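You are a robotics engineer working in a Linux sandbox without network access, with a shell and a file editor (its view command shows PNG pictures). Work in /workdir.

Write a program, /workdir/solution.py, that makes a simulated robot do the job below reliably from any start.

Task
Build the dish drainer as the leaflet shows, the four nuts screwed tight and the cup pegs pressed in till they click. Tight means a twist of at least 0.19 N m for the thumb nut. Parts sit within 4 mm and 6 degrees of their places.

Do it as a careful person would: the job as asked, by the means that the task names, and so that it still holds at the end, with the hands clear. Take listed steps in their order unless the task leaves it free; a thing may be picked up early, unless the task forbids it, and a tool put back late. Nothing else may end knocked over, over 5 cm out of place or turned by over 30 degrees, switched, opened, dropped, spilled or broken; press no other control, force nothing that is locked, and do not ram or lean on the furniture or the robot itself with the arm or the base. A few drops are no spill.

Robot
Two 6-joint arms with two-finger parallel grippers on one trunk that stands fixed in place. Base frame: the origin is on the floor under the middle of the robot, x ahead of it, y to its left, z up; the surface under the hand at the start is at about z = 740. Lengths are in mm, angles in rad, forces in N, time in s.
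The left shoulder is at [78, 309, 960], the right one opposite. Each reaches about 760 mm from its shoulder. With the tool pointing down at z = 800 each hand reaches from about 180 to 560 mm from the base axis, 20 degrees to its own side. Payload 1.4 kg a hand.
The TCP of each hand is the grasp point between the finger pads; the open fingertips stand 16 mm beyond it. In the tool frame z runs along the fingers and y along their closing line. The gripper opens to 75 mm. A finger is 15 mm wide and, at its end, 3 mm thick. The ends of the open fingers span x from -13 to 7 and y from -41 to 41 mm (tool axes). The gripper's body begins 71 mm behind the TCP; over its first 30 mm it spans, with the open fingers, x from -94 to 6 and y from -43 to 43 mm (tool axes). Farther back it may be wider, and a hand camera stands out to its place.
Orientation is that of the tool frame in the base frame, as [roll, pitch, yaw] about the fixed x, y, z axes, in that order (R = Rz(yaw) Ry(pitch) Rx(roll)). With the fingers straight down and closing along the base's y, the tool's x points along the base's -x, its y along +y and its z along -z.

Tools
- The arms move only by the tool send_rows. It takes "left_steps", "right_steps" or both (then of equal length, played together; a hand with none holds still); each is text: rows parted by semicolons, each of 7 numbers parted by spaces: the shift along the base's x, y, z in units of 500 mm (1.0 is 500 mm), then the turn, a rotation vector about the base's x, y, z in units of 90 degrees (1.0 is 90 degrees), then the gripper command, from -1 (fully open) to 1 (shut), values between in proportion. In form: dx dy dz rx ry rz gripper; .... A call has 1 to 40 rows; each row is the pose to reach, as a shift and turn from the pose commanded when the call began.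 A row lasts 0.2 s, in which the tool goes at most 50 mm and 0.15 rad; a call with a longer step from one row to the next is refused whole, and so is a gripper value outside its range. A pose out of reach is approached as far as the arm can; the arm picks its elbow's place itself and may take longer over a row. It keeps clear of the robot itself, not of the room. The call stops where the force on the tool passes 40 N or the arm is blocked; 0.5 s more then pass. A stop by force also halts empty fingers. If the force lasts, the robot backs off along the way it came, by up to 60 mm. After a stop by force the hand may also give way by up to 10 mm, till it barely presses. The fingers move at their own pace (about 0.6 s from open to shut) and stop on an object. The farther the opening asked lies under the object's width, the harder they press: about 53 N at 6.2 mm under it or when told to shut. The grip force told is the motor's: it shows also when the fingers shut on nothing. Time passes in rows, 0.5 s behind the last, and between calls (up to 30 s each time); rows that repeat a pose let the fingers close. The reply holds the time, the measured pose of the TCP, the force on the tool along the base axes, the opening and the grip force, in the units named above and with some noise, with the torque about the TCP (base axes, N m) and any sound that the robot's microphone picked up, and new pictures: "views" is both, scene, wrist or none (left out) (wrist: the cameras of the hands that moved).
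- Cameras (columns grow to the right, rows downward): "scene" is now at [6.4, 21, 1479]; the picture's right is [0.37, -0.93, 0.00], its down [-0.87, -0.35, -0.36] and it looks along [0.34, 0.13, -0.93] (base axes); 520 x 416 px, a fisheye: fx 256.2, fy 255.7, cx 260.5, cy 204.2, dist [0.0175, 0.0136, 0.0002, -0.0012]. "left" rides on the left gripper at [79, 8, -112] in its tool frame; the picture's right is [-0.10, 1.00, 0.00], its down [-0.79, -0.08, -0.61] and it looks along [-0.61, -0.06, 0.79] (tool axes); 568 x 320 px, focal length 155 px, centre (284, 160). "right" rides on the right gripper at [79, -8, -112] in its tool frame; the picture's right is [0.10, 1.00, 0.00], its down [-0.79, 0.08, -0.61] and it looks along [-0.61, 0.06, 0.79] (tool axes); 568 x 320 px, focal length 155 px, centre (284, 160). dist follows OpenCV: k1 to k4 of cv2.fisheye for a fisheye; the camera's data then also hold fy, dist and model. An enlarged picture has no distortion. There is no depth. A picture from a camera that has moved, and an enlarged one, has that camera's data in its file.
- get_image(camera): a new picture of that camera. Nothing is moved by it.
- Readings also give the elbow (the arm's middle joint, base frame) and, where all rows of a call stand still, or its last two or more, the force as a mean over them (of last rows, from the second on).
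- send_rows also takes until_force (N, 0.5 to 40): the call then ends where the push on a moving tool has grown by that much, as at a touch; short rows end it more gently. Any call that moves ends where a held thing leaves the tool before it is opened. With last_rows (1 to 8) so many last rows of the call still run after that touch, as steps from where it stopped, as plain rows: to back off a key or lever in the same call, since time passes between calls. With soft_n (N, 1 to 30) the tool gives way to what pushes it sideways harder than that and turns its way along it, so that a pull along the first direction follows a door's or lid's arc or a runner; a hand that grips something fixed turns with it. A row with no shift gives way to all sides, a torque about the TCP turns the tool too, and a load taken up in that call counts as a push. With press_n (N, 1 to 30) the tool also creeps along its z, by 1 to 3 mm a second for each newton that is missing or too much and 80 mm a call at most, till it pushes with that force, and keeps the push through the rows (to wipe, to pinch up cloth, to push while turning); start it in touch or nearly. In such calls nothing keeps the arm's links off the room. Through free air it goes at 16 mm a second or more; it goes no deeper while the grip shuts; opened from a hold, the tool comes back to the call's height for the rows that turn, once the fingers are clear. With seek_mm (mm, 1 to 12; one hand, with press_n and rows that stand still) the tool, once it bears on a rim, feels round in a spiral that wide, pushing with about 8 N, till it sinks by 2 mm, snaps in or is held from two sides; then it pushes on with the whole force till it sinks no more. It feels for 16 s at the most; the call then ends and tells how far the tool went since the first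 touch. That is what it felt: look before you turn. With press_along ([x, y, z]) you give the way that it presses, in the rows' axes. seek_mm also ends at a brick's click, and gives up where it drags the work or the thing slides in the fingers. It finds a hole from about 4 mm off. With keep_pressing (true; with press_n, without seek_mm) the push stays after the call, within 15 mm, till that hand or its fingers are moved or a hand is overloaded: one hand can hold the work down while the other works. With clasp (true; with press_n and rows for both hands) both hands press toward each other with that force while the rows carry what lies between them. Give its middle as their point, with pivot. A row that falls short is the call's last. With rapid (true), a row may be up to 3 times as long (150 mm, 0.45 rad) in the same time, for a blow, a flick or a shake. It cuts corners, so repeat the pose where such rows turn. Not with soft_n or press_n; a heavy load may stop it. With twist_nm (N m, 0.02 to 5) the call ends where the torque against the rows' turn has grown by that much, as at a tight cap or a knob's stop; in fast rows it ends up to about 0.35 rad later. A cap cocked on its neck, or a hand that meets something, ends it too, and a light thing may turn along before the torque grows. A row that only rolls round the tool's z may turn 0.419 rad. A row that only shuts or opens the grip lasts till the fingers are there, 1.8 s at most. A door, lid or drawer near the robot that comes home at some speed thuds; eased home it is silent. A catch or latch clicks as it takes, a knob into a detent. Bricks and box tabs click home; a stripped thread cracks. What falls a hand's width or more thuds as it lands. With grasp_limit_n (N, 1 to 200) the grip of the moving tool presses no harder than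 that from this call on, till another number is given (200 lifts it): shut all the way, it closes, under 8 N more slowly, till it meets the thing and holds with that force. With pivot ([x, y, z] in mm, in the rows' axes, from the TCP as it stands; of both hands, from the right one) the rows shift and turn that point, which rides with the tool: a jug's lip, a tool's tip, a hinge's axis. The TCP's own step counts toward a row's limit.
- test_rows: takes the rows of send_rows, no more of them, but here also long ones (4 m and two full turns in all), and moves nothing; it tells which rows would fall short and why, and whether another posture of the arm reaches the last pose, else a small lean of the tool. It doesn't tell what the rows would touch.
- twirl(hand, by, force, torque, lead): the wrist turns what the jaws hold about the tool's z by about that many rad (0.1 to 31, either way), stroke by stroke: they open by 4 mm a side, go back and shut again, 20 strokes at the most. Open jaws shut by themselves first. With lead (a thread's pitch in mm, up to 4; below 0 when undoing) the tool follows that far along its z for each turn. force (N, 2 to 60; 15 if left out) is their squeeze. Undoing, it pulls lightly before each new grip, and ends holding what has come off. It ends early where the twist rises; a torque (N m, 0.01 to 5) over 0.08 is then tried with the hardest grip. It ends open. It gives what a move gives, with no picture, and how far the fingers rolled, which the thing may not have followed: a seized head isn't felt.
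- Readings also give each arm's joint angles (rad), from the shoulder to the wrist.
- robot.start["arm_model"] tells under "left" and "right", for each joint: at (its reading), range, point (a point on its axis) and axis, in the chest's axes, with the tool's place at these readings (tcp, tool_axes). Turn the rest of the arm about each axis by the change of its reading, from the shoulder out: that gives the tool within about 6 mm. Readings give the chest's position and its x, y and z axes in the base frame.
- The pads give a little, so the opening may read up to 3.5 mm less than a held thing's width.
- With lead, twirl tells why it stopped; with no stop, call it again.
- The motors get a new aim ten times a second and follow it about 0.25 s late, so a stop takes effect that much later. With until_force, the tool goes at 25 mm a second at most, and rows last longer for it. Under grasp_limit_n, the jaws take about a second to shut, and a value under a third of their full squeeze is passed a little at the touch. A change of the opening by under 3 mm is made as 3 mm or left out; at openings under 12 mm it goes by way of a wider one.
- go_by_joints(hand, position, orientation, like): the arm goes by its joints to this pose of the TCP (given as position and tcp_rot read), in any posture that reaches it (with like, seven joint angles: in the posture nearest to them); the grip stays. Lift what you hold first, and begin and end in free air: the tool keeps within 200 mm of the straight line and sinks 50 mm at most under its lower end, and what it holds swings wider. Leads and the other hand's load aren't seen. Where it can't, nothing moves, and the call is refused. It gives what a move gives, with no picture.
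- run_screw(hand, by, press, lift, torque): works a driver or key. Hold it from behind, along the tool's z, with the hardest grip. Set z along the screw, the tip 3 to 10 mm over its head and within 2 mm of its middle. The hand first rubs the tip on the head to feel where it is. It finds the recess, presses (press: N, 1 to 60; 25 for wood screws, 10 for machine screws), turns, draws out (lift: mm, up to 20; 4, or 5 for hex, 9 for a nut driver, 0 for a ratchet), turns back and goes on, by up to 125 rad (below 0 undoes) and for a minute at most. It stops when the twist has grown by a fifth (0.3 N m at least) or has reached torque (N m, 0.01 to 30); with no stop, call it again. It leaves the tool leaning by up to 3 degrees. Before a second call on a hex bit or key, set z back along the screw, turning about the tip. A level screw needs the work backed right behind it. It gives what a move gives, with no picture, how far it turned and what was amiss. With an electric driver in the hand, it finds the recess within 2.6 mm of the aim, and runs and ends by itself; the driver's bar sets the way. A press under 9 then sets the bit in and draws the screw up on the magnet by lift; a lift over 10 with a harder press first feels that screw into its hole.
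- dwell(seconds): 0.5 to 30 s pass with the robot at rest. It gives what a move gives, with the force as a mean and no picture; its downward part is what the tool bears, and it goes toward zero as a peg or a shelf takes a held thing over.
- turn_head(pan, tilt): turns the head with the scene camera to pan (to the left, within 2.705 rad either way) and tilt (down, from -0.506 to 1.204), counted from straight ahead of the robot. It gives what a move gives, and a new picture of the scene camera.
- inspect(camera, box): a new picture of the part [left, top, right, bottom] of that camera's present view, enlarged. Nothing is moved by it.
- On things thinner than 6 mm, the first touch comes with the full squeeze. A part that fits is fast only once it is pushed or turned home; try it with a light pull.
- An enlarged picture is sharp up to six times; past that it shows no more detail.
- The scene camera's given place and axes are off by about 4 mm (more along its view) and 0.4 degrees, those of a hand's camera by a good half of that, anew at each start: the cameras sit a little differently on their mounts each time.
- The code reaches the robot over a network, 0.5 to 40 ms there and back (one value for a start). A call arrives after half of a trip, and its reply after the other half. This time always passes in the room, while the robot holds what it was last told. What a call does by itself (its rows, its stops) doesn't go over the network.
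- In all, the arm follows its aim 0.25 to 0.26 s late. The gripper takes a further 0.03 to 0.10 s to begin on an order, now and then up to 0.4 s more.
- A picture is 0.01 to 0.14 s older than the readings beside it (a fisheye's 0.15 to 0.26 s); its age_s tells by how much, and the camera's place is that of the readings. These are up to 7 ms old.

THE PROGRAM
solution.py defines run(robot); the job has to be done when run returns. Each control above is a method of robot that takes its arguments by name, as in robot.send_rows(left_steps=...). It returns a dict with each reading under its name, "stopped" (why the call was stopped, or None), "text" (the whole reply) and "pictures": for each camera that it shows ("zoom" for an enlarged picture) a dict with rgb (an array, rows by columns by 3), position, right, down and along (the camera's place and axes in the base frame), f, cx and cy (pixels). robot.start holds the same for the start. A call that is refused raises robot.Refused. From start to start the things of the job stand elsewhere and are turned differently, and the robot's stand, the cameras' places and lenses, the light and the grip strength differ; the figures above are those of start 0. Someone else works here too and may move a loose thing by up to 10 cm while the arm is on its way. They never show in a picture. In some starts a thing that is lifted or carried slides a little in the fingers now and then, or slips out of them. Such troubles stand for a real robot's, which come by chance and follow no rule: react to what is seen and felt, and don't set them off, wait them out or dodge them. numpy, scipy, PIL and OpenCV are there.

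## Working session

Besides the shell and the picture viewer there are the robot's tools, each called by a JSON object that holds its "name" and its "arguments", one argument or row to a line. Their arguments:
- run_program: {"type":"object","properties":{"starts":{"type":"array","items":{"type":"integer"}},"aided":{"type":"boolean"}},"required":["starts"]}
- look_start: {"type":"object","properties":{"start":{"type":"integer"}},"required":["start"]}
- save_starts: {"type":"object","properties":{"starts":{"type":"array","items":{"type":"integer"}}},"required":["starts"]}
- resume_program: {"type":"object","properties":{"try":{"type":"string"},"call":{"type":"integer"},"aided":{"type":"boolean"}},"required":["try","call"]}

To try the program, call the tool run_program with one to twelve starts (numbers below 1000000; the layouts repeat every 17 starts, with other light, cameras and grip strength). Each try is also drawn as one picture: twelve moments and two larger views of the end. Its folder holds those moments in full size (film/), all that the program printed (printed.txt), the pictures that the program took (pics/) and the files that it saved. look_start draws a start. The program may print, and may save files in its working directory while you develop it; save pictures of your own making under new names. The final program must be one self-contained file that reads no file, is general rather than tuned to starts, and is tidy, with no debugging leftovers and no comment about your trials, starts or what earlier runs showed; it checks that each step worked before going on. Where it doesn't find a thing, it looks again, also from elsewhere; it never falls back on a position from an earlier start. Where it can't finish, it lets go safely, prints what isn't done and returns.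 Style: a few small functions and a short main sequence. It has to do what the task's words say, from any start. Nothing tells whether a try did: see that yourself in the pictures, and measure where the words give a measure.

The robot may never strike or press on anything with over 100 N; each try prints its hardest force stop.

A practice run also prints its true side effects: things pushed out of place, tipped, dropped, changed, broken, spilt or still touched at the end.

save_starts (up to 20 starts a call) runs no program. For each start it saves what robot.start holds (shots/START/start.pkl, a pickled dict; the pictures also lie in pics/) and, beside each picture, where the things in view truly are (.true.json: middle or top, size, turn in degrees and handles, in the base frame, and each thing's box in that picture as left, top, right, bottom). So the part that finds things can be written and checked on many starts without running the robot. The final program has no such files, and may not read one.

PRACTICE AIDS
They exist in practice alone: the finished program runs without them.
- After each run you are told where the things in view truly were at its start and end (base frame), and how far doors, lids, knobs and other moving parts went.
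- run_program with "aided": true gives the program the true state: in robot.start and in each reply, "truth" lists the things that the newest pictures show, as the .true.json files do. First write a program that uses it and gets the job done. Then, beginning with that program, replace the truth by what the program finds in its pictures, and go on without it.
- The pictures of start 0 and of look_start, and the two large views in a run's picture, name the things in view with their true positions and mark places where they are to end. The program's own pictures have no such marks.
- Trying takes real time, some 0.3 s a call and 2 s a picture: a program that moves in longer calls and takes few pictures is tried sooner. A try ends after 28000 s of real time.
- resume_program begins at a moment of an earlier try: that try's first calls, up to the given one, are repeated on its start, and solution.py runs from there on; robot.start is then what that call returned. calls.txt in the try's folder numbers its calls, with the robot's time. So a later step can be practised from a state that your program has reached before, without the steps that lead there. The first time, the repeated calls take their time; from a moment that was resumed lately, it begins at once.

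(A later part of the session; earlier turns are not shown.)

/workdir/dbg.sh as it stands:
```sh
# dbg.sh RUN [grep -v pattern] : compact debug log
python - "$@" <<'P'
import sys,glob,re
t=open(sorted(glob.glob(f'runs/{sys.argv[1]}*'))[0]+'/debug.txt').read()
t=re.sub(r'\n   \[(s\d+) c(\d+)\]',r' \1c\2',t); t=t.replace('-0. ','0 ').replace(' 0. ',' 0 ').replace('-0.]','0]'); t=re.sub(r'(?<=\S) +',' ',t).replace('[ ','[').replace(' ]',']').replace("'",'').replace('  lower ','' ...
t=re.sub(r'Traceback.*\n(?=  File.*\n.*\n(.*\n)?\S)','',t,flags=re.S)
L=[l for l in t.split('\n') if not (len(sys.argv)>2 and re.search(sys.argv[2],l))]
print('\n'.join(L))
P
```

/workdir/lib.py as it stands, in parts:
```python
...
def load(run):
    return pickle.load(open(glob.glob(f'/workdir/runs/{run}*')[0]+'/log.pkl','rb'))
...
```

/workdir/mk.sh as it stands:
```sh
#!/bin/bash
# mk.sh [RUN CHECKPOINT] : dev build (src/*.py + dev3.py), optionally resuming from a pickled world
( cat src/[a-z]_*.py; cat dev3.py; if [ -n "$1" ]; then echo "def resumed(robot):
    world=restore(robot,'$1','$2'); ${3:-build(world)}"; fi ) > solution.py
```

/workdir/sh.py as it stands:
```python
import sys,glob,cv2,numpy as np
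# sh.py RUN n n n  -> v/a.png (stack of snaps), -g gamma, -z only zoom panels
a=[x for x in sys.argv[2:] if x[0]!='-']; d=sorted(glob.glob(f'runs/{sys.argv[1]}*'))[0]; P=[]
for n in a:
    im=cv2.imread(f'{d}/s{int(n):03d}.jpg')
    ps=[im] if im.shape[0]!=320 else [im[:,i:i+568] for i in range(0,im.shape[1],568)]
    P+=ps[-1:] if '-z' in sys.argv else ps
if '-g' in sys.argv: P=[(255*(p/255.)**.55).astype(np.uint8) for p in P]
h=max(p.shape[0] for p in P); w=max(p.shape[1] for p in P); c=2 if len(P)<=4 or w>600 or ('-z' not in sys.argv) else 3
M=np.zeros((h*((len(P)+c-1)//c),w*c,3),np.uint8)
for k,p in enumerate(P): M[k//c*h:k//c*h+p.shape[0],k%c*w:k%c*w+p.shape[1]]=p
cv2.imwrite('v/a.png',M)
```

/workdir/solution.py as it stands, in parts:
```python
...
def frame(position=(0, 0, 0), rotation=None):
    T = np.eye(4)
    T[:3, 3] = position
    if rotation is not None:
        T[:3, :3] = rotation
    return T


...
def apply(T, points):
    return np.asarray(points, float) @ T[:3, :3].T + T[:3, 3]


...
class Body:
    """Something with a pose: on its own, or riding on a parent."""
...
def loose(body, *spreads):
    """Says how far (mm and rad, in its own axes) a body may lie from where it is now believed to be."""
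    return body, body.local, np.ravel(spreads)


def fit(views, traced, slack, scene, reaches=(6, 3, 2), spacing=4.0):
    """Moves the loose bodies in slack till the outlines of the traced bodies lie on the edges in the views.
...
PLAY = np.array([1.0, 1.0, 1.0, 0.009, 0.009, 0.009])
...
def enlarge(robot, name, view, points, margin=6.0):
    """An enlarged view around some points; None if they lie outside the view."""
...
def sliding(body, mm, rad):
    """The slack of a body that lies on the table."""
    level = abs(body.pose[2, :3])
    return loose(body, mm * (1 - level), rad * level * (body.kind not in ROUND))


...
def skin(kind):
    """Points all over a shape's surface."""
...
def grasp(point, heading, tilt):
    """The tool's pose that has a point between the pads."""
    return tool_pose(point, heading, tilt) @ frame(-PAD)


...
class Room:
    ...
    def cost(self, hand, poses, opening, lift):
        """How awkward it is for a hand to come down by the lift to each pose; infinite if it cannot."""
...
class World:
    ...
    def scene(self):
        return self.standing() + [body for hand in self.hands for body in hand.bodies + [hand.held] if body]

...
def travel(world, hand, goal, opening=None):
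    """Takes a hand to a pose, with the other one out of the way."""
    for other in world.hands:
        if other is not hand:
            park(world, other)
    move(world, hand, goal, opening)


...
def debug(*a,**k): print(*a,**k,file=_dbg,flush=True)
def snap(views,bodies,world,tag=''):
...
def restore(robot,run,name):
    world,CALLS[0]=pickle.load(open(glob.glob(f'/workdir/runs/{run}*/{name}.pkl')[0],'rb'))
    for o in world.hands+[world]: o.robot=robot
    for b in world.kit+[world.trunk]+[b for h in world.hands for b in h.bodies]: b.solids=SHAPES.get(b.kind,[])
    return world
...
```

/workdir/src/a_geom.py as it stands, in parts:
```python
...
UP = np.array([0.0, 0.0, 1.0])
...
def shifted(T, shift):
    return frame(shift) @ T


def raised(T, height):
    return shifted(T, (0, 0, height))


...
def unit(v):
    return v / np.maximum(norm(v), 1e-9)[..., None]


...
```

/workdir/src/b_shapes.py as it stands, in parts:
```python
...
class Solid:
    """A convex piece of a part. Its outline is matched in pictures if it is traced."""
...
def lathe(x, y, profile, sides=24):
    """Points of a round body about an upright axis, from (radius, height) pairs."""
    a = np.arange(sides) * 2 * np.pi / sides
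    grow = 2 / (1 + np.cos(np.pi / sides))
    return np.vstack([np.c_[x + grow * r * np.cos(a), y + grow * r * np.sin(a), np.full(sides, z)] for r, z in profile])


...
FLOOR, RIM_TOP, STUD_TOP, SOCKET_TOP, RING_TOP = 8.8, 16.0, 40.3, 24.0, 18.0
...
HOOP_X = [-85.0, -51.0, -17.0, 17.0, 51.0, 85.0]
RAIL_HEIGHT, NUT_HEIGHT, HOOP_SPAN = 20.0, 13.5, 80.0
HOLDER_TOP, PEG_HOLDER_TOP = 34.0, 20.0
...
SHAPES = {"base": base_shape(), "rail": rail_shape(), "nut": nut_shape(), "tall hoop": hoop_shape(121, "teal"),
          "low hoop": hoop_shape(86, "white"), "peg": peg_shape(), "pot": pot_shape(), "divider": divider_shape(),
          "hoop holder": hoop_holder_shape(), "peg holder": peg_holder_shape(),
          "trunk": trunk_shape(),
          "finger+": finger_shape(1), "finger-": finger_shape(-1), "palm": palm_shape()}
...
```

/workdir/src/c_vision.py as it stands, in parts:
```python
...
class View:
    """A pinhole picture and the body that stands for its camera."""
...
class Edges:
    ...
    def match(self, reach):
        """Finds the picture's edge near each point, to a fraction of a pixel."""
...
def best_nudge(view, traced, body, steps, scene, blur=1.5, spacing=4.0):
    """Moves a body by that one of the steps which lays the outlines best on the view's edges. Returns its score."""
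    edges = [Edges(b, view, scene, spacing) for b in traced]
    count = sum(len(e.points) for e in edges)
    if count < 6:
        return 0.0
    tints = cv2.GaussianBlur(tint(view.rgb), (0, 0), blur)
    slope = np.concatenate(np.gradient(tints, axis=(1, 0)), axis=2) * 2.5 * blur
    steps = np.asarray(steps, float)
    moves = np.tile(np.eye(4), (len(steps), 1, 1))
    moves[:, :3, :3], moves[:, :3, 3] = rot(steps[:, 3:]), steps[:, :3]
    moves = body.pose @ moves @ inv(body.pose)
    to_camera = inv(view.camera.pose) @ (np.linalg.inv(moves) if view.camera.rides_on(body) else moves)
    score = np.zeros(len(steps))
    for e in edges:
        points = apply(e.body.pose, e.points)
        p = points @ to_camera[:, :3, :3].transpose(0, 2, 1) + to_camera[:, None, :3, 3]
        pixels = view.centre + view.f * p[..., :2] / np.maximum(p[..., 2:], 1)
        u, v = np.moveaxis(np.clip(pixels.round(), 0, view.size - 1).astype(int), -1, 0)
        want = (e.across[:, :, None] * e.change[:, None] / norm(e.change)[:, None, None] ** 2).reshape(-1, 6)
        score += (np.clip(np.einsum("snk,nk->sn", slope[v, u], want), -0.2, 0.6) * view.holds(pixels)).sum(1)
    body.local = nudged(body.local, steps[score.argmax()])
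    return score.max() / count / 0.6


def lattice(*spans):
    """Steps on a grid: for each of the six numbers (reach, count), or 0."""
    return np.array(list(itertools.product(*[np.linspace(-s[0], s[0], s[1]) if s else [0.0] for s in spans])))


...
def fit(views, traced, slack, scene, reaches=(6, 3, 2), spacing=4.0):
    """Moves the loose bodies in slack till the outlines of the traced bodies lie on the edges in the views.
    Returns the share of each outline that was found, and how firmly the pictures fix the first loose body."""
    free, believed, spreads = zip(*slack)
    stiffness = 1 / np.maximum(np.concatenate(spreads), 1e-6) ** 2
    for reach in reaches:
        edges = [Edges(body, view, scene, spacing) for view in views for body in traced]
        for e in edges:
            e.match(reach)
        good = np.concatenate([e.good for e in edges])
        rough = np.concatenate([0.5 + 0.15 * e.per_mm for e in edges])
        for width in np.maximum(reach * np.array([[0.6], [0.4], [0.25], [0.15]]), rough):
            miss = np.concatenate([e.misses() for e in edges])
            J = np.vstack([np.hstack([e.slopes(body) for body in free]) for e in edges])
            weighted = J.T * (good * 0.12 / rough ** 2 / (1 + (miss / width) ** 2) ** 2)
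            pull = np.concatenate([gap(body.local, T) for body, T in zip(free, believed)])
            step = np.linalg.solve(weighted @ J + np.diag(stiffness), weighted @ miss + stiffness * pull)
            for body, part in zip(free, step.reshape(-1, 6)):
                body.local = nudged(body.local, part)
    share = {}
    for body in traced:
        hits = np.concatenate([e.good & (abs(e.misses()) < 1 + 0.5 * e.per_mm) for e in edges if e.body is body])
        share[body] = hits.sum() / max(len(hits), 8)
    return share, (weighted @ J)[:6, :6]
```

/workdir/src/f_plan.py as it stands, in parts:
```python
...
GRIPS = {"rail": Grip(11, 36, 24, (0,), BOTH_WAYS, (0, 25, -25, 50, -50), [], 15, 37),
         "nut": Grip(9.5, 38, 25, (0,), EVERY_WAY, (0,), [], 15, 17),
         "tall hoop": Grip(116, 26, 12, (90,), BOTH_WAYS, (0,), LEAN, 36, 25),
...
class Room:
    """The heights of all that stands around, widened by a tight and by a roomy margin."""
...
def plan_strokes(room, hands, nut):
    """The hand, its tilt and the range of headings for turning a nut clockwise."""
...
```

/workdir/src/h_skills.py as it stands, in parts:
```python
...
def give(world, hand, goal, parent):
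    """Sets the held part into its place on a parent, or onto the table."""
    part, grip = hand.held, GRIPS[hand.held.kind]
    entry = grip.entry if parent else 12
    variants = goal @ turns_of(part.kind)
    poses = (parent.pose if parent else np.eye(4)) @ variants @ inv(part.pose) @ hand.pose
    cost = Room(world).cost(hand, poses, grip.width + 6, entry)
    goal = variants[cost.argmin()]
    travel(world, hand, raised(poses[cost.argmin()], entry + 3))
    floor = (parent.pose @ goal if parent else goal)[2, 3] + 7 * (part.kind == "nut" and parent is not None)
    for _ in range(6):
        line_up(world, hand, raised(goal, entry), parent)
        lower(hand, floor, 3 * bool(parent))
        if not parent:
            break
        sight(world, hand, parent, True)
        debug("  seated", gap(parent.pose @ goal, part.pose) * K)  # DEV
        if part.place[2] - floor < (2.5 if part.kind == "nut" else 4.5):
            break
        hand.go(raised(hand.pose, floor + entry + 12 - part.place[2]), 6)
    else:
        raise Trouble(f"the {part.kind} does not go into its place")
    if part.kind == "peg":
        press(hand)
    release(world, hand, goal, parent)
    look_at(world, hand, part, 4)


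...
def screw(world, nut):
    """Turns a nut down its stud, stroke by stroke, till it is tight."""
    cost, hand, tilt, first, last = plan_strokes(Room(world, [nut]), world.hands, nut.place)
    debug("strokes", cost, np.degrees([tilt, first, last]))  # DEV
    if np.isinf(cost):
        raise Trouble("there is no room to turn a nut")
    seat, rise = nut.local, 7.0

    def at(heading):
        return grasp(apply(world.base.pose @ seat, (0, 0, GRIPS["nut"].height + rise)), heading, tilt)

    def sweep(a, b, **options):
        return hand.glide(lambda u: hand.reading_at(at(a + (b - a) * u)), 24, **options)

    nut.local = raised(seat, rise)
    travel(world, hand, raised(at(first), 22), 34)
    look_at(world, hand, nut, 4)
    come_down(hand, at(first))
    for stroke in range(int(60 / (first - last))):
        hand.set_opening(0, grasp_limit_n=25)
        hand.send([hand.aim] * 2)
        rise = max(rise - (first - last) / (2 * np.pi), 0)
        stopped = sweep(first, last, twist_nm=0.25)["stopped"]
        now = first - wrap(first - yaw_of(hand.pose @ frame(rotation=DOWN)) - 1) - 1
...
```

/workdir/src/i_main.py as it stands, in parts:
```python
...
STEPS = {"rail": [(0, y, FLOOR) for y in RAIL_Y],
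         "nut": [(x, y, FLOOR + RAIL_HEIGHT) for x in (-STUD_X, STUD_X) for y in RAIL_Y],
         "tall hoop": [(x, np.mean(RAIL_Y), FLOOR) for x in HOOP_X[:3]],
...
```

{"name": "resume_program", "arguments": {
  "try": "029_start12",
  "call": 314,
  "aided": true
}}

```text
start 12: the program ran to its end; ended at 551 s after 94 calls; force stops 0; side effects: none; picture: runs/033_start12/film.png
truly, at the start (base frame, mm): drainer base middle [474.0, -48.0, 761.0], turned -89.0 degrees; drainer rail middle [389.0, 154.0, 750.0], turned -2.0 degrees; drainer rail middle [478.0, 240.0, 750.0], turned 1.0 degrees; tall hoop middle [512.0, -276.0, 806.0], turned -1.0 degrees; tall hoop middle [470.0, -275.0, 806.0], turned -1.0 degrees; tall hoop middle [428.0, -274.0, 806.0], turned -1.0 degrees; low hoop middle [386.0, -273.0, 788.0], turned -1.0 degrees; low hoop middle [344.0, -272.0, 788.0], turned -1.0 degrees; low hoop middle [302.0, -272.0, 788.0], turned -1.0 degrees; cutlery pot middle [351.0, -498.0, 780.0], turned 178.0 degrees; pot divider middle [429.0, -431.0, 790.0], turned 34.0 degrees; thumb nut middle [298.0, -28.0, 747.0], turned -130.0 degrees; thumb nut middle [320.0, 307.0, 747.0], turned 162.0 degrees; thumb nut middle [324.0, -83.0, 747.0], turned 24.0 degrees; thumb nut middle [275.0, -171.0, 747.0], turned 178.0 degrees; cup peg middle [458.0, 313.0, 795.0], turned -76.0 degrees
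truly, at the end (base frame, mm): drainer base middle [357.0, -37.0, 761.0], turned -88.0 degrees; drainer rail middle [355.0, -37.0, 759.0], turned -88.0 degrees; drainer rail middle [435.0, -34.0, 759.0], turned -88.0 degrees; tall hoop middle [512.0, -276.0, 806.0], turned -1.0 degrees; tall hoop middle [470.0, -275.0, 806.0], turned -1.0 degrees; tall hoop middle [428.0, -274.0, 806.0], turned -1.0 degrees; low hoop middle [386.0, -273.0, 788.0], turned -1.0 degrees; low hoop middle [344.0, -272.0, 788.0], turned -1.0 degrees; low hoop middle [302.0, -272.0, 788.0], turned -1.0 degrees; cutlery pot middle [351.0, -498.0, 780.0], turned 178.0 degrees; pot divider middle [429.0, -431.0, 790.0], turned 34.0 degrees; thumb nut middle [462.0, -376.0, 747.0], turned -160.0 degrees; thumb nut middle [320.0, 307.0, 747.0], turned 162.0 degrees; thumb nut middle [362.0, -400.0, 747.0], turned 83.0 degrees; thumb nut middle [350.0, 88.0, 782.0], turned 105.0 degrees; cup peg middle [458.0, 313.0, 795.0], turned -76.0 degrees
~~~~^^^^^^^^^^^^^
  File "solution.py", line 1508, in add_part
    give(world, plan.hand, goal, base)
    ~~~~^^^^^^^^^^^^^^^^^^^^^^^^^^^^^^
  File "solution.py", line 1370, in give
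    look_at(world, hand, part, 4)
    ~~~~~~~^^^^^^^^^^^^^^^^^^^^^^
  File "solution.py", line 1234, in look_at
    raise Trouble(f"the {part.kind} is not where it was")
<run_path>.Trouble: the nut is not where it was

real time 45
```

```bash
cd /workdir && bash dbg.sh 033 'look' | cut -c1-200 | head -70
```

```text
CHECKPOINT rail 314
shift [0. 0 0.] []
CHECKPOINT rail1 314
plan rail 0.0 left [394.8 164.4 740.] [0 -2. 8.8]
  grip rail 24.0 [-0.1 -0.5 0.5] [-0.8 -0.1 1.2 0.4 -1.2 -0.3]
  lifted 23.5 [1.4 -1.4 -2.2]
  miss [0.1 -4.7 3.8 -14.7 -4.6 -10.9]
  miss [-1.3 0.3 -1.1 0.7 5.9 -0.2]
  miss [0.8 1. 0.7 0.1 -4. 2.]
33.5 0 -0.2 ; lower 28.9 0 -2.3 ; lower 25.3 0 -1.6 ; lower 20.6 0 0.7 ; lower 16.0 0 0.3 ; lower 12.2 0 0.8 ; lower 7.7 0 0.0 ; lower 2.8 0 0.6 ; lower 1.9 1 4.6 ;
  seated [-1. 1. 2.3 -1.4 19.2 -7.3]
CHECKPOINT nut 363
shift [0. 0 0.] []
CHECKPOINT nut4 363
plan nut 0.0 right [339.9 -347.3 740.] [-125. -2. 28.8]
  grip nut 25.4 [0.8 -0.1 1.] [-0.6 0.6 -0.4 0 -3.6 1.2]
  lifted 24.8 [2.2 -1.4 -1.1]
  miss [2.1 0.1 1.5 -2.3 -9.6 -11.8]
  miss [1.1 1. -1.4 -3.8 -3.9 2.8]
  miss [0.6 1.4 2.2 4.6 -2.3 0.7]
5.3 0 1.1 ; lower 1.0 0 2.4 ; lower 0.3 1 6.6 ;
  seated [-1.3 0.9 7.5 8.4 5.5 -6.9]
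    raise Trouble(f"the {part.kind} is not where it was")
<run_path>.Trouble: the nut is not where it was
```

```bash
cd /workdir && bash dbg.sh 033 | grep look | tail -3 | cut -c1-250; n=$(ls runs/033_start12/s*.jpg | wc -l); python sh.py 033 $((n-3)) $((n-2)) $((n-1)) -g
```

```text
  look {nut: 0.59, base: 0.9, rail: 0.95} wrist:[0.3 0 -0.4 -1.6 1.3 -0.6] pinch:[-0.4 0 0.4 0.1 0 0.1] base:[0.2 0.2 0 0 0 -1.4] rail:[-0.1 0 0 0 -0.1 0.1] rail:[-0.3 0 0 0 0 -0.1] s12c403
  look {nut: 0.36, base: 0.93} wrist:[0.1 0 1. 1.3 -4. 0.8] base:[0.6 0.6 0 0 0 -0.2] nut:[0.3 0.1 0 0.3 0.4 0.2] s13c408
  File "solution.py", line 1234, in look_at
```

View /workdir/v/a.png

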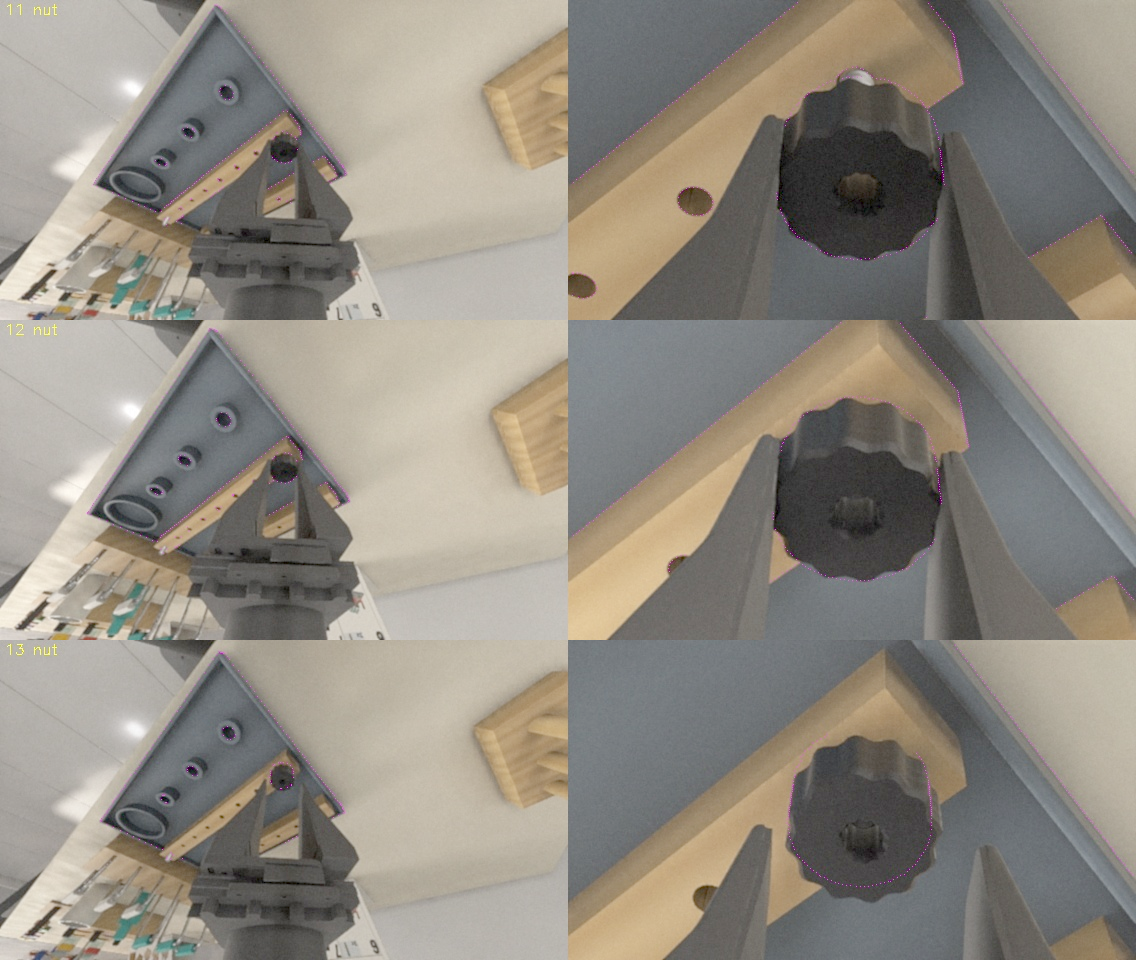

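```bash
cd /workdir && python - <<'P'
s=open('src/h_skills.py').read()
s=s.replace('''[2, 3] + 7 * (part.kind == "nut" and parent is not None)''','[2, 3]')
s=s.replace("    seat, rise = nut.local, 7.0\n","    rise = THREAD\n    seat = raised(nut.local, -rise)\n")
s=s.replace("    nut.local = raised(seat, rise)\n","")
s=s.replace("plan_strokes(Room(world, [nut]), world.hands, nut.place)","plan_strokes(Room(world, [nut]), world.hands, nut.place - THREAD * UP)")
open('src/h_skills.py','w').write(s)
s=open('src/b_shapes.py').read()
s=s.replace("RAIL_HEIGHT, NUT_HEIGHT, HOOP_SPAN = 20.0, 13.5, 80.0","RAIL_HEIGHT, NUT_HEIGHT, THREAD, HOOP_SPAN = 20.0, 13.5, 6.2, 80.0")
open('src/b_shapes.py','w').write(s)
s=open('src/i_main.py').read()
s=s.replace("(x, y, FLOOR + RAIL_HEIGHT) for","(x, y, FLOOR + RAIL_HEIGHT + THREAD) for")
open('src/i_main.py','w').write(s)
s=open('src/f_plan.py').read()
s=s.replace('EVERY_WAY, (0,), [], 15, 17),','EVERY_WAY, (0,), [], 15, 11),')
open('src/f_plan.py','w').write(s)
P
./mk.sh 033 nut
```

```text
(no output)
```

{"name": "resume_program", "arguments": {
  "try": "033_start12",
  "call": 363,
  "aided": true
}}

```text
start 12: the program ran to its end; ended at 1452 s after 409 calls; force stops 0; side effects: drainer nut is still touched; picture: runs/034_start12/film.png
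truly, at the start (base frame, mm): drainer base middle [474.0, -48.0, 761.0], turned -89.0 degrees; drainer rail middle [389.0, 154.0, 750.0], turned -2.0 degrees; drainer rail middle [478.0, 240.0, 750.0], turned 1.0 degrees; tall hoop middle [512.0, -276.0, 806.0], turned -1.0 degrees; tall hoop middle [470.0, -275.0, 806.0], turned -1.0 degrees; tall hoop middle [428.0, -274.0, 806.0], turned -1.0 degrees; low hoop middle [386.0, -273.0, 788.0], turned -1.0 degrees; low hoop middle [344.0, -272.0, 788.0], turned -1.0 degrees; low hoop middle [302.0, -272.0, 788.0], turned -1.0 degrees; cutlery pot middle [351.0, -498.0, 780.0], turned 178.0 degrees; pot divider middle [429.0, -431.0, 790.0], turned 34.0 degrees; thumb nut middle [298.0, -28.0, 747.0], turned -130.0 degrees; thumb nut middle [320.0, 307.0, 747.0], turned 162.0 degrees; thumb nut middle [324.0, -83.0, 747.0], turned 24.0 degrees; thumb nut middle [275.0, -171.0, 747.0], turned 178.0 degrees; cup peg middle [458.0, 313.0, 795.0], turned -76.0 degrees
truly, at the end (base frame, mm): drainer base middle [359.0, -34.0, 761.0], turned -89.0 degrees; drainer rail middle [357.0, -35.0, 759.0], turned -89.0 degrees; drainer rail middle [437.0, -33.0, 759.0], turned -88.0 degrees; tall hoop middle [512.0, -276.0, 806.0], turned -1.0 degrees; tall hoop middle [470.0, -275.0, 806.0], turned -1.0 degrees; tall hoop middle [428.0, -274.0, 806.0], turned -1.0 degrees; low hoop middle [386.0, -273.0, 788.0], turned -1.0 degrees; low hoop middle [344.0, -272.0, 788.0], turned -1.0 degrees; low hoop middle [302.0, -272.0, 788.0], turned -1.0 degrees; cutlery pot middle [351.0, -498.0, 780.0], turned 178.0 degrees; pot divider middle [429.0, -431.0, 790.0], turned 34.0 degrees; thumb nut middle [433.0, 93.0, 776.0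], turned 46.0 degrees; thumb nut middle [442.0, -154.0, 808.0], turned 37.0 degrees; thumb nut middle [353.0, 91.0, 776.0], turned 88.0 degrees; cup peg middle [458.0, 313.0, 795.0], turned -76.0 degrees; cup peg middle [512.0, 326.0, 795.0], turned -76.0 degrees
         ~~~~~^^^^^^^
  File "solution.py", line 1520, in build
    add_part(world, kind)
    ~~~~~~~~^^^^^^^^^^^^^
  File "solution.py", line 1508, in add_part
    give(world, plan.hand, goal, base)
    ~~~~^^^^^^^^^^^^^^^^^^^^^^^^^^^^^^
  File "solution.py", line 1366, in give
    raise Trouble(f"the {part.kind} does not go into its place")
<run_path>.Trouble: the nut does not go into its place

real time 413
```

```bash
cd /workdir && bash dbg.sh 034 'look|miss' | cut -c1-170 | head -60
```

```text
CHECKPOINT nut 363
shift [0. 0 0.] []
CHECKPOINT nut4 363
plan nut 0.0 right [339.9 -347.3 740.] [-125. -2. 35.]
  grip nut 25.4 [1.3 0.3 0.3] [0 0.4 0.3 1.5 -1.3 -1.6]
  lifted 24.8 [1.4 0 -1.8]
6.8 0 0.1 ; lower 3.5 0 -0.1 ; lower 1.3 0 1.3 ; lower 0.5 1 3.2 ;
  seated [-1.3 0.9 1.4 7. 2.2 8.8]
strokes 1.1538461538461537 [0 72. -84.]
  stroke 0 25.1 -83.0 [1. -2. 2.] [1.8 -1.7 0.2] None
  stroke 1 25.1 -83.0 [0. 8. 6.] [1.6 -0.5 0.9] None
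  stroke 2 25.1 -83.0 [-1. -5. 7.] [3.3 -1.4 -0.1] None
  stroke 3 24.6 -83.0 [-7. -13. 4.] [2.2 -0.3 0.8] None
  stroke 4 24.6 -83.0 [-5. 17. 4.] [4.3 -1.8 0.9] None
  stroke 5 24.8 -84.0 [-2. 3. 6.] [0.5 0.9 -0.1] None
  stroke 6 25.1 -84.0 [4. 7. 6.] [2.8 -0.7 1.1] None
  stroke 7 25.1 -84.0 [6. -5. 6.] [4.2 -1. -0.1] None
  stroke 8 25.1 -84.0 [-3. 8. 6.] [3.6 -2.6 0.7] None
  stroke 9 24.8 -84.0 [3. 13. 0.] [0.7 3.7 0.8] None
  stroke 10 24.6 -84.0 [11. 11. 1.] [1.5 0.7 2.] None
  stroke 11 24.6 -84.0 [-9. 20. 4.] [4. -1. 1.7] None
  stroke 12 24.8 -84.0 [5. 14. 1.] [3.8 -1.9 0] None
  stroke 13 24.6 -83.0 [2. -7. 13.] [4. -2. 0.3] None
  stroke 14 24.6 44.0 [-19. -18. 2.] [0.2 0.2 0.2] stopped in row 12 (left hand): the torque grew by the amount asked; the commanded pose is now the measured one
   twist [-9. -19. 17.] 
   twist [6. 1. 26.] 
   twist [-24. -11. 39.] 
CHECKPOINT nut3 503
plan nut 0.0 left [325. 319.9 740.] [-125. 78. 35.]
  grip nut 25.4 [0 -0.2 0.4] [-0.4 0.3 0.8 -1.5 -0.4 -9.3]
  lifted 24.8 [0.4 0.4 -1.6]
6.8 0 1.1 ; lower 2.5 0 -1.3 ; lower -0.3 0 2.4 ; lower -0.7 1 7.5 ;
  seated [-1.3 0.3 -0.3 3. 4.6 0]
strokes 1.1538461538461537 [0 78. -78.]
  stroke 0 24.6 -77.0 [8. 29. 8.] [9.2 -4.6 -0.2] None
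  stroke 1 24.6 -77.0 [12. -15. 0.] [6.1 -4.5 0.6] None
  stroke 2 24.6 -77.0 [8. -1. 7.] [5.3 -2.3 0] None
  stroke 3 24.8 -77.0 [4. 9. 3.] [4.8 -2.9 1.5] None
  stroke 4 25.1 -77.0 [0. 6. 2.] [5.6 -2.2 0.2] None
  stroke 5 24.8 -77.0 [4. 3. 6.] [3.9 -2.1 1.8] None
  stroke 6 24.6 -77.0 [-5. -4. 6.] [4.4 -0.9 0.4] None
  stroke 7 24.6 -77.0 [3. -1. 6.] [1.9 0.1 -0.3] None
  stroke 8 24.6 -77.0 [12. -13. 6.] [3.4 -2.4 -0.1] None
  stroke 9 24.6 -77.0 [3. 8. 1.] [4.4 -2.9 -0.1] None
  stroke 10 24.8 -77.0 [-9. 13. 5.] [2.4 -0.5 1.4] None
  stroke 11 25.1 -77.0 [-3. 8. 8.] [-0.3 -0.1 1.1] None
  stroke 12 25.1 -77.0 [1. -4. 4.] [-2.7 1.5 -0.2] None
  stroke 13 24.8 -77.0 [-6. -7. 11.] [3.7 -1.3 2.9] None
  stroke 14 24.6 62.0 [6. 12. -10.] [5.2 -2.2 0.3] stopped in row 10 (left hand): the torque grew by the amount asked; the commanded pose is now the measured one
   twist [-6. -18. 12.] 
   twist [0 7. 22.] 
   twist [11. 1. 20.] 
   twist [-20. -27. 43.] 
CHECKPOINT nut2 636
plan nut 0.6633890475354989 right [359.5 -391.9 740.] [125. 78. 35.]
  touch [-2.2 1.9 15.6] -0.027932861372050866
  grip nut 25.1 [0.7 0.6 -0.1] [-1.9 0.5 -2.9 2.2 -1. -2.4]
  lifted 24.3 [1. -0.2 -2.1]
7.7 0 -0.1 ; lower 4.0 0 2.8 ; lower 3.2 1 6.6 ;
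  seated [0.4 1.3 3.7 -3.9 -11.8 9.8]
```

```bash
cd /workdir && bash dbg.sh 034 | sed -n '/CHECKPOINT nut2/,$p' | cut -c1-190 | grep -v '^  look {nut: [0-9.]*, base' | head -44;  bash dbg.sh 034 | sed -n '/CHECKPOINT nut2/,$p' | grep -B1 seated | head -2
```

```text
CHECKPOINT nut2 636
plan nut 0.6633890475354989 right [359.5 -391.9 740.] [125. 78. 35.]
  look {nut: 0.61} wrist:[-0.1 0.3 -0.6 -4.9 -0.5 1.4] nut:[-2.1 -1.4 0 0 0 0] s18c643
  look {nut: 0.63} wrist:[-0.1 0 -0.4 -0.2 0.3 -0.1] nut:[0.1 -1. 0 0 0 0] s19c650
  touch [-2.2 1.9 15.6] -0.027932861372050866
  grip nut 25.1 [0.7 0.6 -0.1] [-1.9 0.5 -2.9 2.2 -1. -2.4]
  lifted 24.3 [1. -0.2 -2.1]
  miss [-3.3 2.7 1.8 3.7 21.2 5.4]
  miss [-0.3 3.6 -0.1 -0.1 -4.9 1.]
  miss [0.2 1.2 0.6 2.4 -2.8 4.2]
7.7 0 -0.1 ; lower 4.0 0 2.8 ; lower 3.2 1 6.6 ;
  seated [0.4 1.3 3.7 -3.9 -11.8 9.8]
  miss [2. 4.1 11.1 -5.8 -12.6 9.1]
  miss [1.3 2.7 1.3 -1.4 -4. 3.2]
  miss [-0.1 1.1 -0.4 2.9 -6. -4.2]
8.2 0 0.2 ; lower 4.6 0 0.8 ; lower 3.8 1 -0.5 ; lower 2.8 2 5.6 ;
  seated [0.4 0.3 3.4 0.8 -5.6 7.6]
  miss [1.5 3.1 12. 0.4 -7.3 5.6]
  miss [1.8 3.7 2.6 -0.6 -6.5 -0.5]
  miss [1. 0.1 0.1 -0.8 -6.1 -3.8]
6.4 0 0.5 ; lower 3.7 0 1.1 ; lower 2.5 1 6.0 ;
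  seated [-0.5 1. 3.2 1.5 -2.4 8.6]
  miss [1.2 4.8 12. 1.7 -2.9 6.5]
  miss [0.9 3.4 1.3 2. -4. -2.1]
  miss [1.1 -1. -0.9 -5.9 -1.4 2.7]
7.8 0 -0.3 ; lower 5.3 0 0.3 ; lower 3.4 0 -0.7 ; lower 2.6 1 4.2 ;
  seated [0.6 0.9 3.2 0.5 -3.5 9.8]
  miss [1.4 4.8 12.2 0.2 -5.5 9.9]
  miss [1.9 3.1 1.5 0.1 -8. -6.5]
  miss [0.2 0.3 -0.4 -2.2 2. 3.2]
8.0 0 0.9 ; lower 5.7 0 0.5 ; lower 3.5 0 2.7 ; lower 3.0 1 3.3 ;
  seated [0.5 0.4 3.3 -2.1 3.2 5.1]
  miss [1.2 3.5 11.5 -0.2 3.7 5.4]
  miss [1.6 3.9 1.9 1.1 -7.3 -3.]
  miss [0.1 -0.3 -1. 1.9 -1.2 2.6]
8.6 0 -0.8 ; lower 5.5 0 -1.3 ; lower 3.2 0 0.3 ; lower 2.8 1 4.8 ;
  seated [0.7 -0.6 3.3 -4.5 -0.2 6.1]
  File "solution.py", line 1366, in give
    raise Trouble(f"the {part.kind} does not go into its place")
<run_path>.Trouble: the nut does not go into its place


  look {nut: 0.84, base: 0.72, rail: 0.91} wrist:[0.2 0.1 -0.7 2.3 0.3 -3.2] pinch:[-0.2 0 0.2 -0.5 -4.3 0.2] base:[0.5 0.1 0 0 0 -2.3] rail:[0 0 0 0 0 0.1] rail:[0 0 0 0 0 0.] s23c682
  seated [0.4 1.3 3.7 -3.9 -11.8 9.8]
```

```bash
cd /workdir && python sh.py 034 22 23 -g
```

```text
(no output)
```

View /workdir/v/a.png

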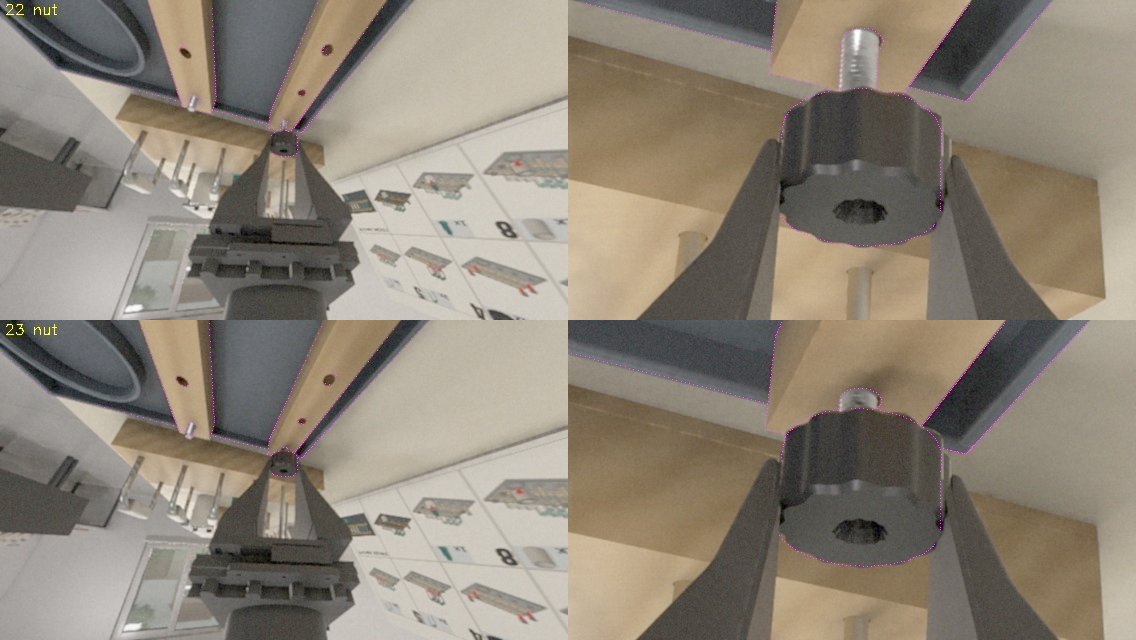

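```bash
cd /workdir; cat > exp22.py <<'P'
def resumed(robot):
    world=restore(robot,'034','nut2'); base=world.base; out=[]
    nuts=[b for b in world.kit if b.kind=='nut' and b.parent is base]
    for nut in nuts:
        nut.local=frame((*nut.local[:2,3].round(),29.0)); nut.local[0,3]=-125; nut.local[1,3]=78 if nut.local[1,3]>30 else -2
        for hand,hd,tilt in [(0,-.3,0),(0,-1.2,.3),(0,-.8,.55),(0,-.5,.8),(1,1.0,.2),(1,.8,.5),(1,1.0,.75)][::1 if nut is nuts[0] else -1]:
            hand=world.hands[hand]; T=grasp(nut.place+16*UP,hd,tilt)
            if np.isinf(Room(world).cost(hand,T[None],50,20)[0]): continue
            travel(world,hand,T,50)
            view=hand.view(); z=enlarge(robot,hand.name,view,apply(nut.pose,skin('nut'))); sc=world.scene()
            tr=[base]+[b for b in world.kit if b.kind=='rail']; sl=[loose(hand.wrist,2*PLAY),sliding(base,2,.01)]
            fit([view],tr,sl,sc,(4,3,2),3); sh,_=fit([view,z],tr,sl,sc,(5,3,2)); snap([view,z],tr+[nut],world)
            cam=Body('camera',hand.camera.pose); z.camera=cam
            out.append((z.rgb,z.f,z.centre,cam.pose,[(b.kind,b.pose) for b in sc if b is not nut],nut.pose,tilt)); debug(tilt,list(sh.values()))
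    pickle.dump(out,open('nuts.pkl','wb'))
P
./mk.sh; cat exp22.py >> solution.py; cat lib.py | head -30
```

```text
import glob, pickle, os
for _f in sorted(glob.glob('/workdir/src/[a-z]_*.py')):
    exec(compile(open(_f).read(),_f,'exec'))
from PIL import Image
np.set_printoptions(precision=2,suppress=True,linewidth=170)
def load(run):
    return pickle.load(open(glob.glob(f'/workdir/runs/{run}*')[0]+'/log.pkl','rb'))
def readpose(r,h): return frame(r[h+'_position'],Rotation.from_euler('xyz',r[h+'_tcp_rot']).as_matrix())
def overlay(view,bodies,scene=None,scale=2,allo=False,edges=None):
    im=cv2.resize(view.rgb,None,fx=scale,fy=scale,interpolation=cv2.INTER_CUBIC)
    def dots(px,col):
        for p in px:
            x,y=((p+0.5)*scale-0.5).round().astype(int)
            if 0<=x<im.shape[1] and 0<=y<im.shape[0]: im[y,x]=col; 
    for b in bodies:
        if allo:
            for s in b.solids:
                old=s.traced; s.traced=True
            P,_,_=outline(b,view,2.0); px,d=view.project(P); dots(px[d>20],(255,0,255))
        else:
            e=Edges(b,view,scene or bodies,1.5); dots(e.pixels(),(255,0,255))
    return im
def grid(ims,cols,out):
    h=max(i.shape[0] for i in ims);w=max(i.shape[1] for i in ims)
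    M=np.zeros((h*((len(ims)+cols-1)//cols),w*cols,3),np.uint8)
    for k,i in enumerate(ims): M[(k//cols)*h:(k//cols)*h+i.shape[0],(k%cols)*w:(k%cols)*w+i.shape[1]]=i
    Image.fromarray(M).save(out)
def hand_bodies(T,opening):
    tool=Body('palm',T)
    return [tool,Body('finger+',frame((0,opening/2,0)),tool),Body('finger-',frame((0,-opening/2,0)),tool)]
```

{"name": "resume_program", "arguments": {
  "try": "034_start12",
  "call": 636,
  "aided": true
}}

```text
start 12: the program ran to its end; ended at 1376 s after 72 calls; force stops 0; side effects: none; picture: runs/035_start12/film.png
truly, at the start (base frame, mm): drainer base middle [474.0, -48.0, 761.0], turned -89.0 degrees; drainer rail middle [389.0, 154.0, 750.0], turned -2.0 degrees; drainer rail middle [478.0, 240.0, 750.0], turned 1.0 degrees; tall hoop middle [512.0, -276.0, 806.0], turned -1.0 degrees; tall hoop middle [470.0, -275.0, 806.0], turned -1.0 degrees; tall hoop middle [428.0, -274.0, 806.0], turned -1.0 degrees; low hoop middle [386.0, -273.0, 788.0], turned -1.0 degrees; low hoop middle [344.0, -272.0, 788.0], turned -1.0 degrees; low hoop middle [302.0, -272.0, 788.0], turned -1.0 degrees; cutlery pot middle [351.0, -498.0, 780.0], turned 178.0 degrees; pot divider middle [429.0, -431.0, 790.0], turned 34.0 degrees; thumb nut middle [298.0, -28.0, 747.0], turned -130.0 degrees; thumb nut middle [320.0, 307.0, 747.0], turned 162.0 degrees; thumb nut middle [324.0, -83.0, 747.0], turned 24.0 degrees; thumb nut middle [275.0, -171.0, 747.0], turned 178.0 degrees; cup peg middle [458.0, 313.0, 795.0], turned -76.0 degrees
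truly, at the end (base frame, mm): drainer base middle [359.0, -34.0, 761.0], turned -89.0 degrees; drainer rail middle [357.0, -35.0, 759.0], turned -89.0 degrees; drainer rail middle [437.0, -33.0, 759.0], turned -88.0 degrees; tall hoop middle [512.0, -276.0, 806.0], turned -1.0 degrees; tall hoop middle [470.0, -275.0, 806.0], turned -1.0 degrees; tall hoop middle [428.0, -274.0, 806.0], turned -1.0 degrees; low hoop middle [386.0, -273.0, 788.0], turned -1.0 degrees; low hoop middle [344.0, -272.0, 788.0], turned -1.0 degrees; low hoop middle [302.0, -272.0, 788.0], turned -1.0 degrees; cutlery pot middle [351.0, -498.0, 780.0], turned 178.0 degrees; pot divider middle [429.0, -431.0, 790.0], turned 34.0 degrees; thumb nut middle [462.0, -376.0, 747.0], turned -160.0 degrees; thumb nut middle [433.0, 93.0, 776.0], turned 46.0 degrees; thumb nut middle [362.0, -400.0, 747.0], turned 83.0 degrees; thumb nut middle [353.0, 91.0, 776.0], turned 88.0 degrees; cup peg middle [458.0, 313.0, 795.0], turned -76.0 degrees
real time 33
```

```bash
cd /workdir && python sh.py 035 0 1 2 3 5 6 -z -g
```

```text
(no output)
```

View /workdir/v/a.png

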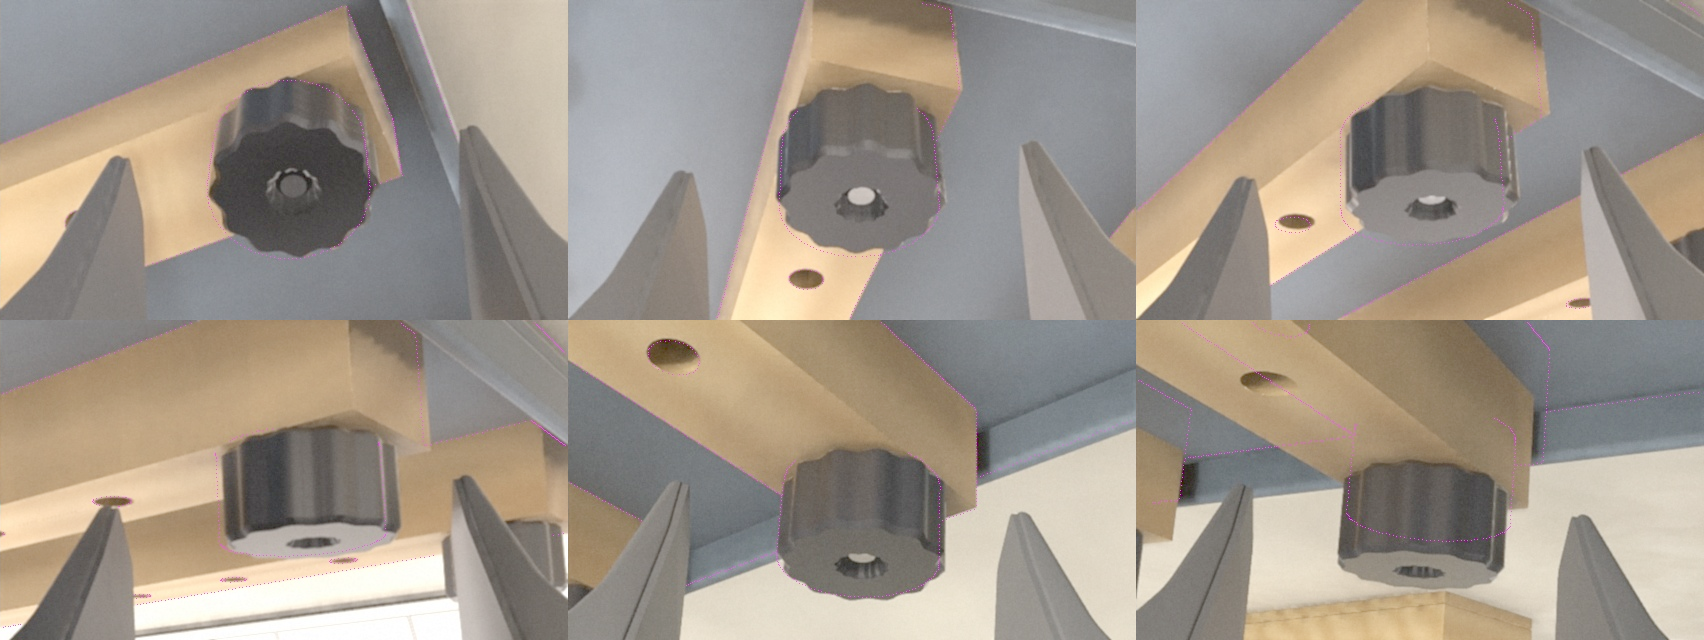

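```bash
cd /workdir && python - <<'P'
s=open('src/c_vision.py').read()
s=s.replace('''        for e in edges:
            e.match(reach)
''','''        spans = [round(reach * np.sqrt(e.per_mm.max(initial=1))) for e in edges]
        for e, span in zip(edges, spans):
            e.match(span)
        spans = np.repeat(spans, [len(e.points) for e in edges])
''')
s=s.replace("np.maximum(reach * np.array([[0.6], [0.4], [0.25], [0.15]]), rough)","np.maximum(spans * np.array([[0.6], [0.4], [0.25], [0.15]]), rough)")
s=s.replace("np.sqrt(e.per_mm.max(initial=1))","np.sqrt(max(e.per_mm.sum() / (len(e.points) + 1), 1))")
open('src/c_vision.py','w').write(s)
P
cat > t20.py <<'P'
exec(open('lib.py').read())
D=pickle.load(open('runs/035_start12/nuts.pkl','rb'))
def trial(profile):
    SHAPES['nut']=[Solid(lathe(0,0,profile),'black')]; out=[]
    for rgb,f,c,C,sc,N,tilt in D:
        v=View(dict(rgb=rgb,f=f,cx=c[0]+.5,cy=c[1]+.5),Body('camera',C)); nut=Body('nut',N); scene=[Body(k,T) for k,T in sc]+[nut]
        best_nudge(v,[nut],nut,lattice((4,9),(4,9),(4,9),0,0,0),scene,3)
        nut.local=shifted(nut.local,-unit(N[:3,3]-C[:3,3])*((nut.place-N[:3,3])@unit(N[:3,3]-C[:3,3])))
        for k in range(2): sh,_=fit([v],[nut],[loose(nut,8,8,8,1e-4,1e-4,1e-4)],scene,(5,3,2))
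        out.append((nut.place-N[:3,3])@unit(N[:3,3]-C[:3,3]))
    return np.array(out)
print([d[-1] for d in D])
for p in [[(12.6,0),(12.6,13.5)],[(12.2,0),(12.7,.6),(12.7,13.4),(12.2,14)],[(12,0),(12.7,.8),(12.7,13.2),(12,14)],[(12,0),(12.8,.8),(12.8,12.7),(12,13.5)],[(12.3,0),(12.8,.6),(12.8,12.4),(12.3,13)]]:
    print(p,trial(p).round(1))
P
python t20.py
```

```text
[0, 0.3, 0.55, 0.8, 0.2, 0.5, 0.75, 0.75, 0.5, 0.8, 0.55, 0.3, 0]
[(12.6, 0), (12.6, 13.5)] [ 0.8 -1.4 -2.  -3.4  0.2  0.1 -2.1  1.2  1.  -2.2 -0.7 -4.3  6.1]
[(12.2, 0), (12.7, 0.6), (12.7, 13.4), (12.2, 14)] [ 0.4 -1.8  0.5 -2.8 -1.1  0.5 -0.3  1.6  0.9 -0.9 -0.2 -1.3  2.8]
[(12, 0), (12.7, 0.8), (12.7, 13.2), (12, 14)] [-1.2 -3.1 -6.3 -4.3 -2.7 -0.  -0.8  0.7 -0.2 -1.2 -0.8 -2.8  2.6]
[(12, 0), (12.8, 0.8), (12.8, 12.7), (12, 13.5)] [-0.9 -3.8 -4.9 -4.6 -2.9 -2.2  0.3 -3.  -1.4 -4.4 -2.1 -2.7  0.8]
[(12.3, 0), (12.8, 0.6), (12.8, 12.4), (12.3, 13)] [-1.1 -4.  -4.9 -5.2 -3.1 -2.3  0.4 -3.7 -1.6 -5.1 -2.3 -2.8  0.4]
```

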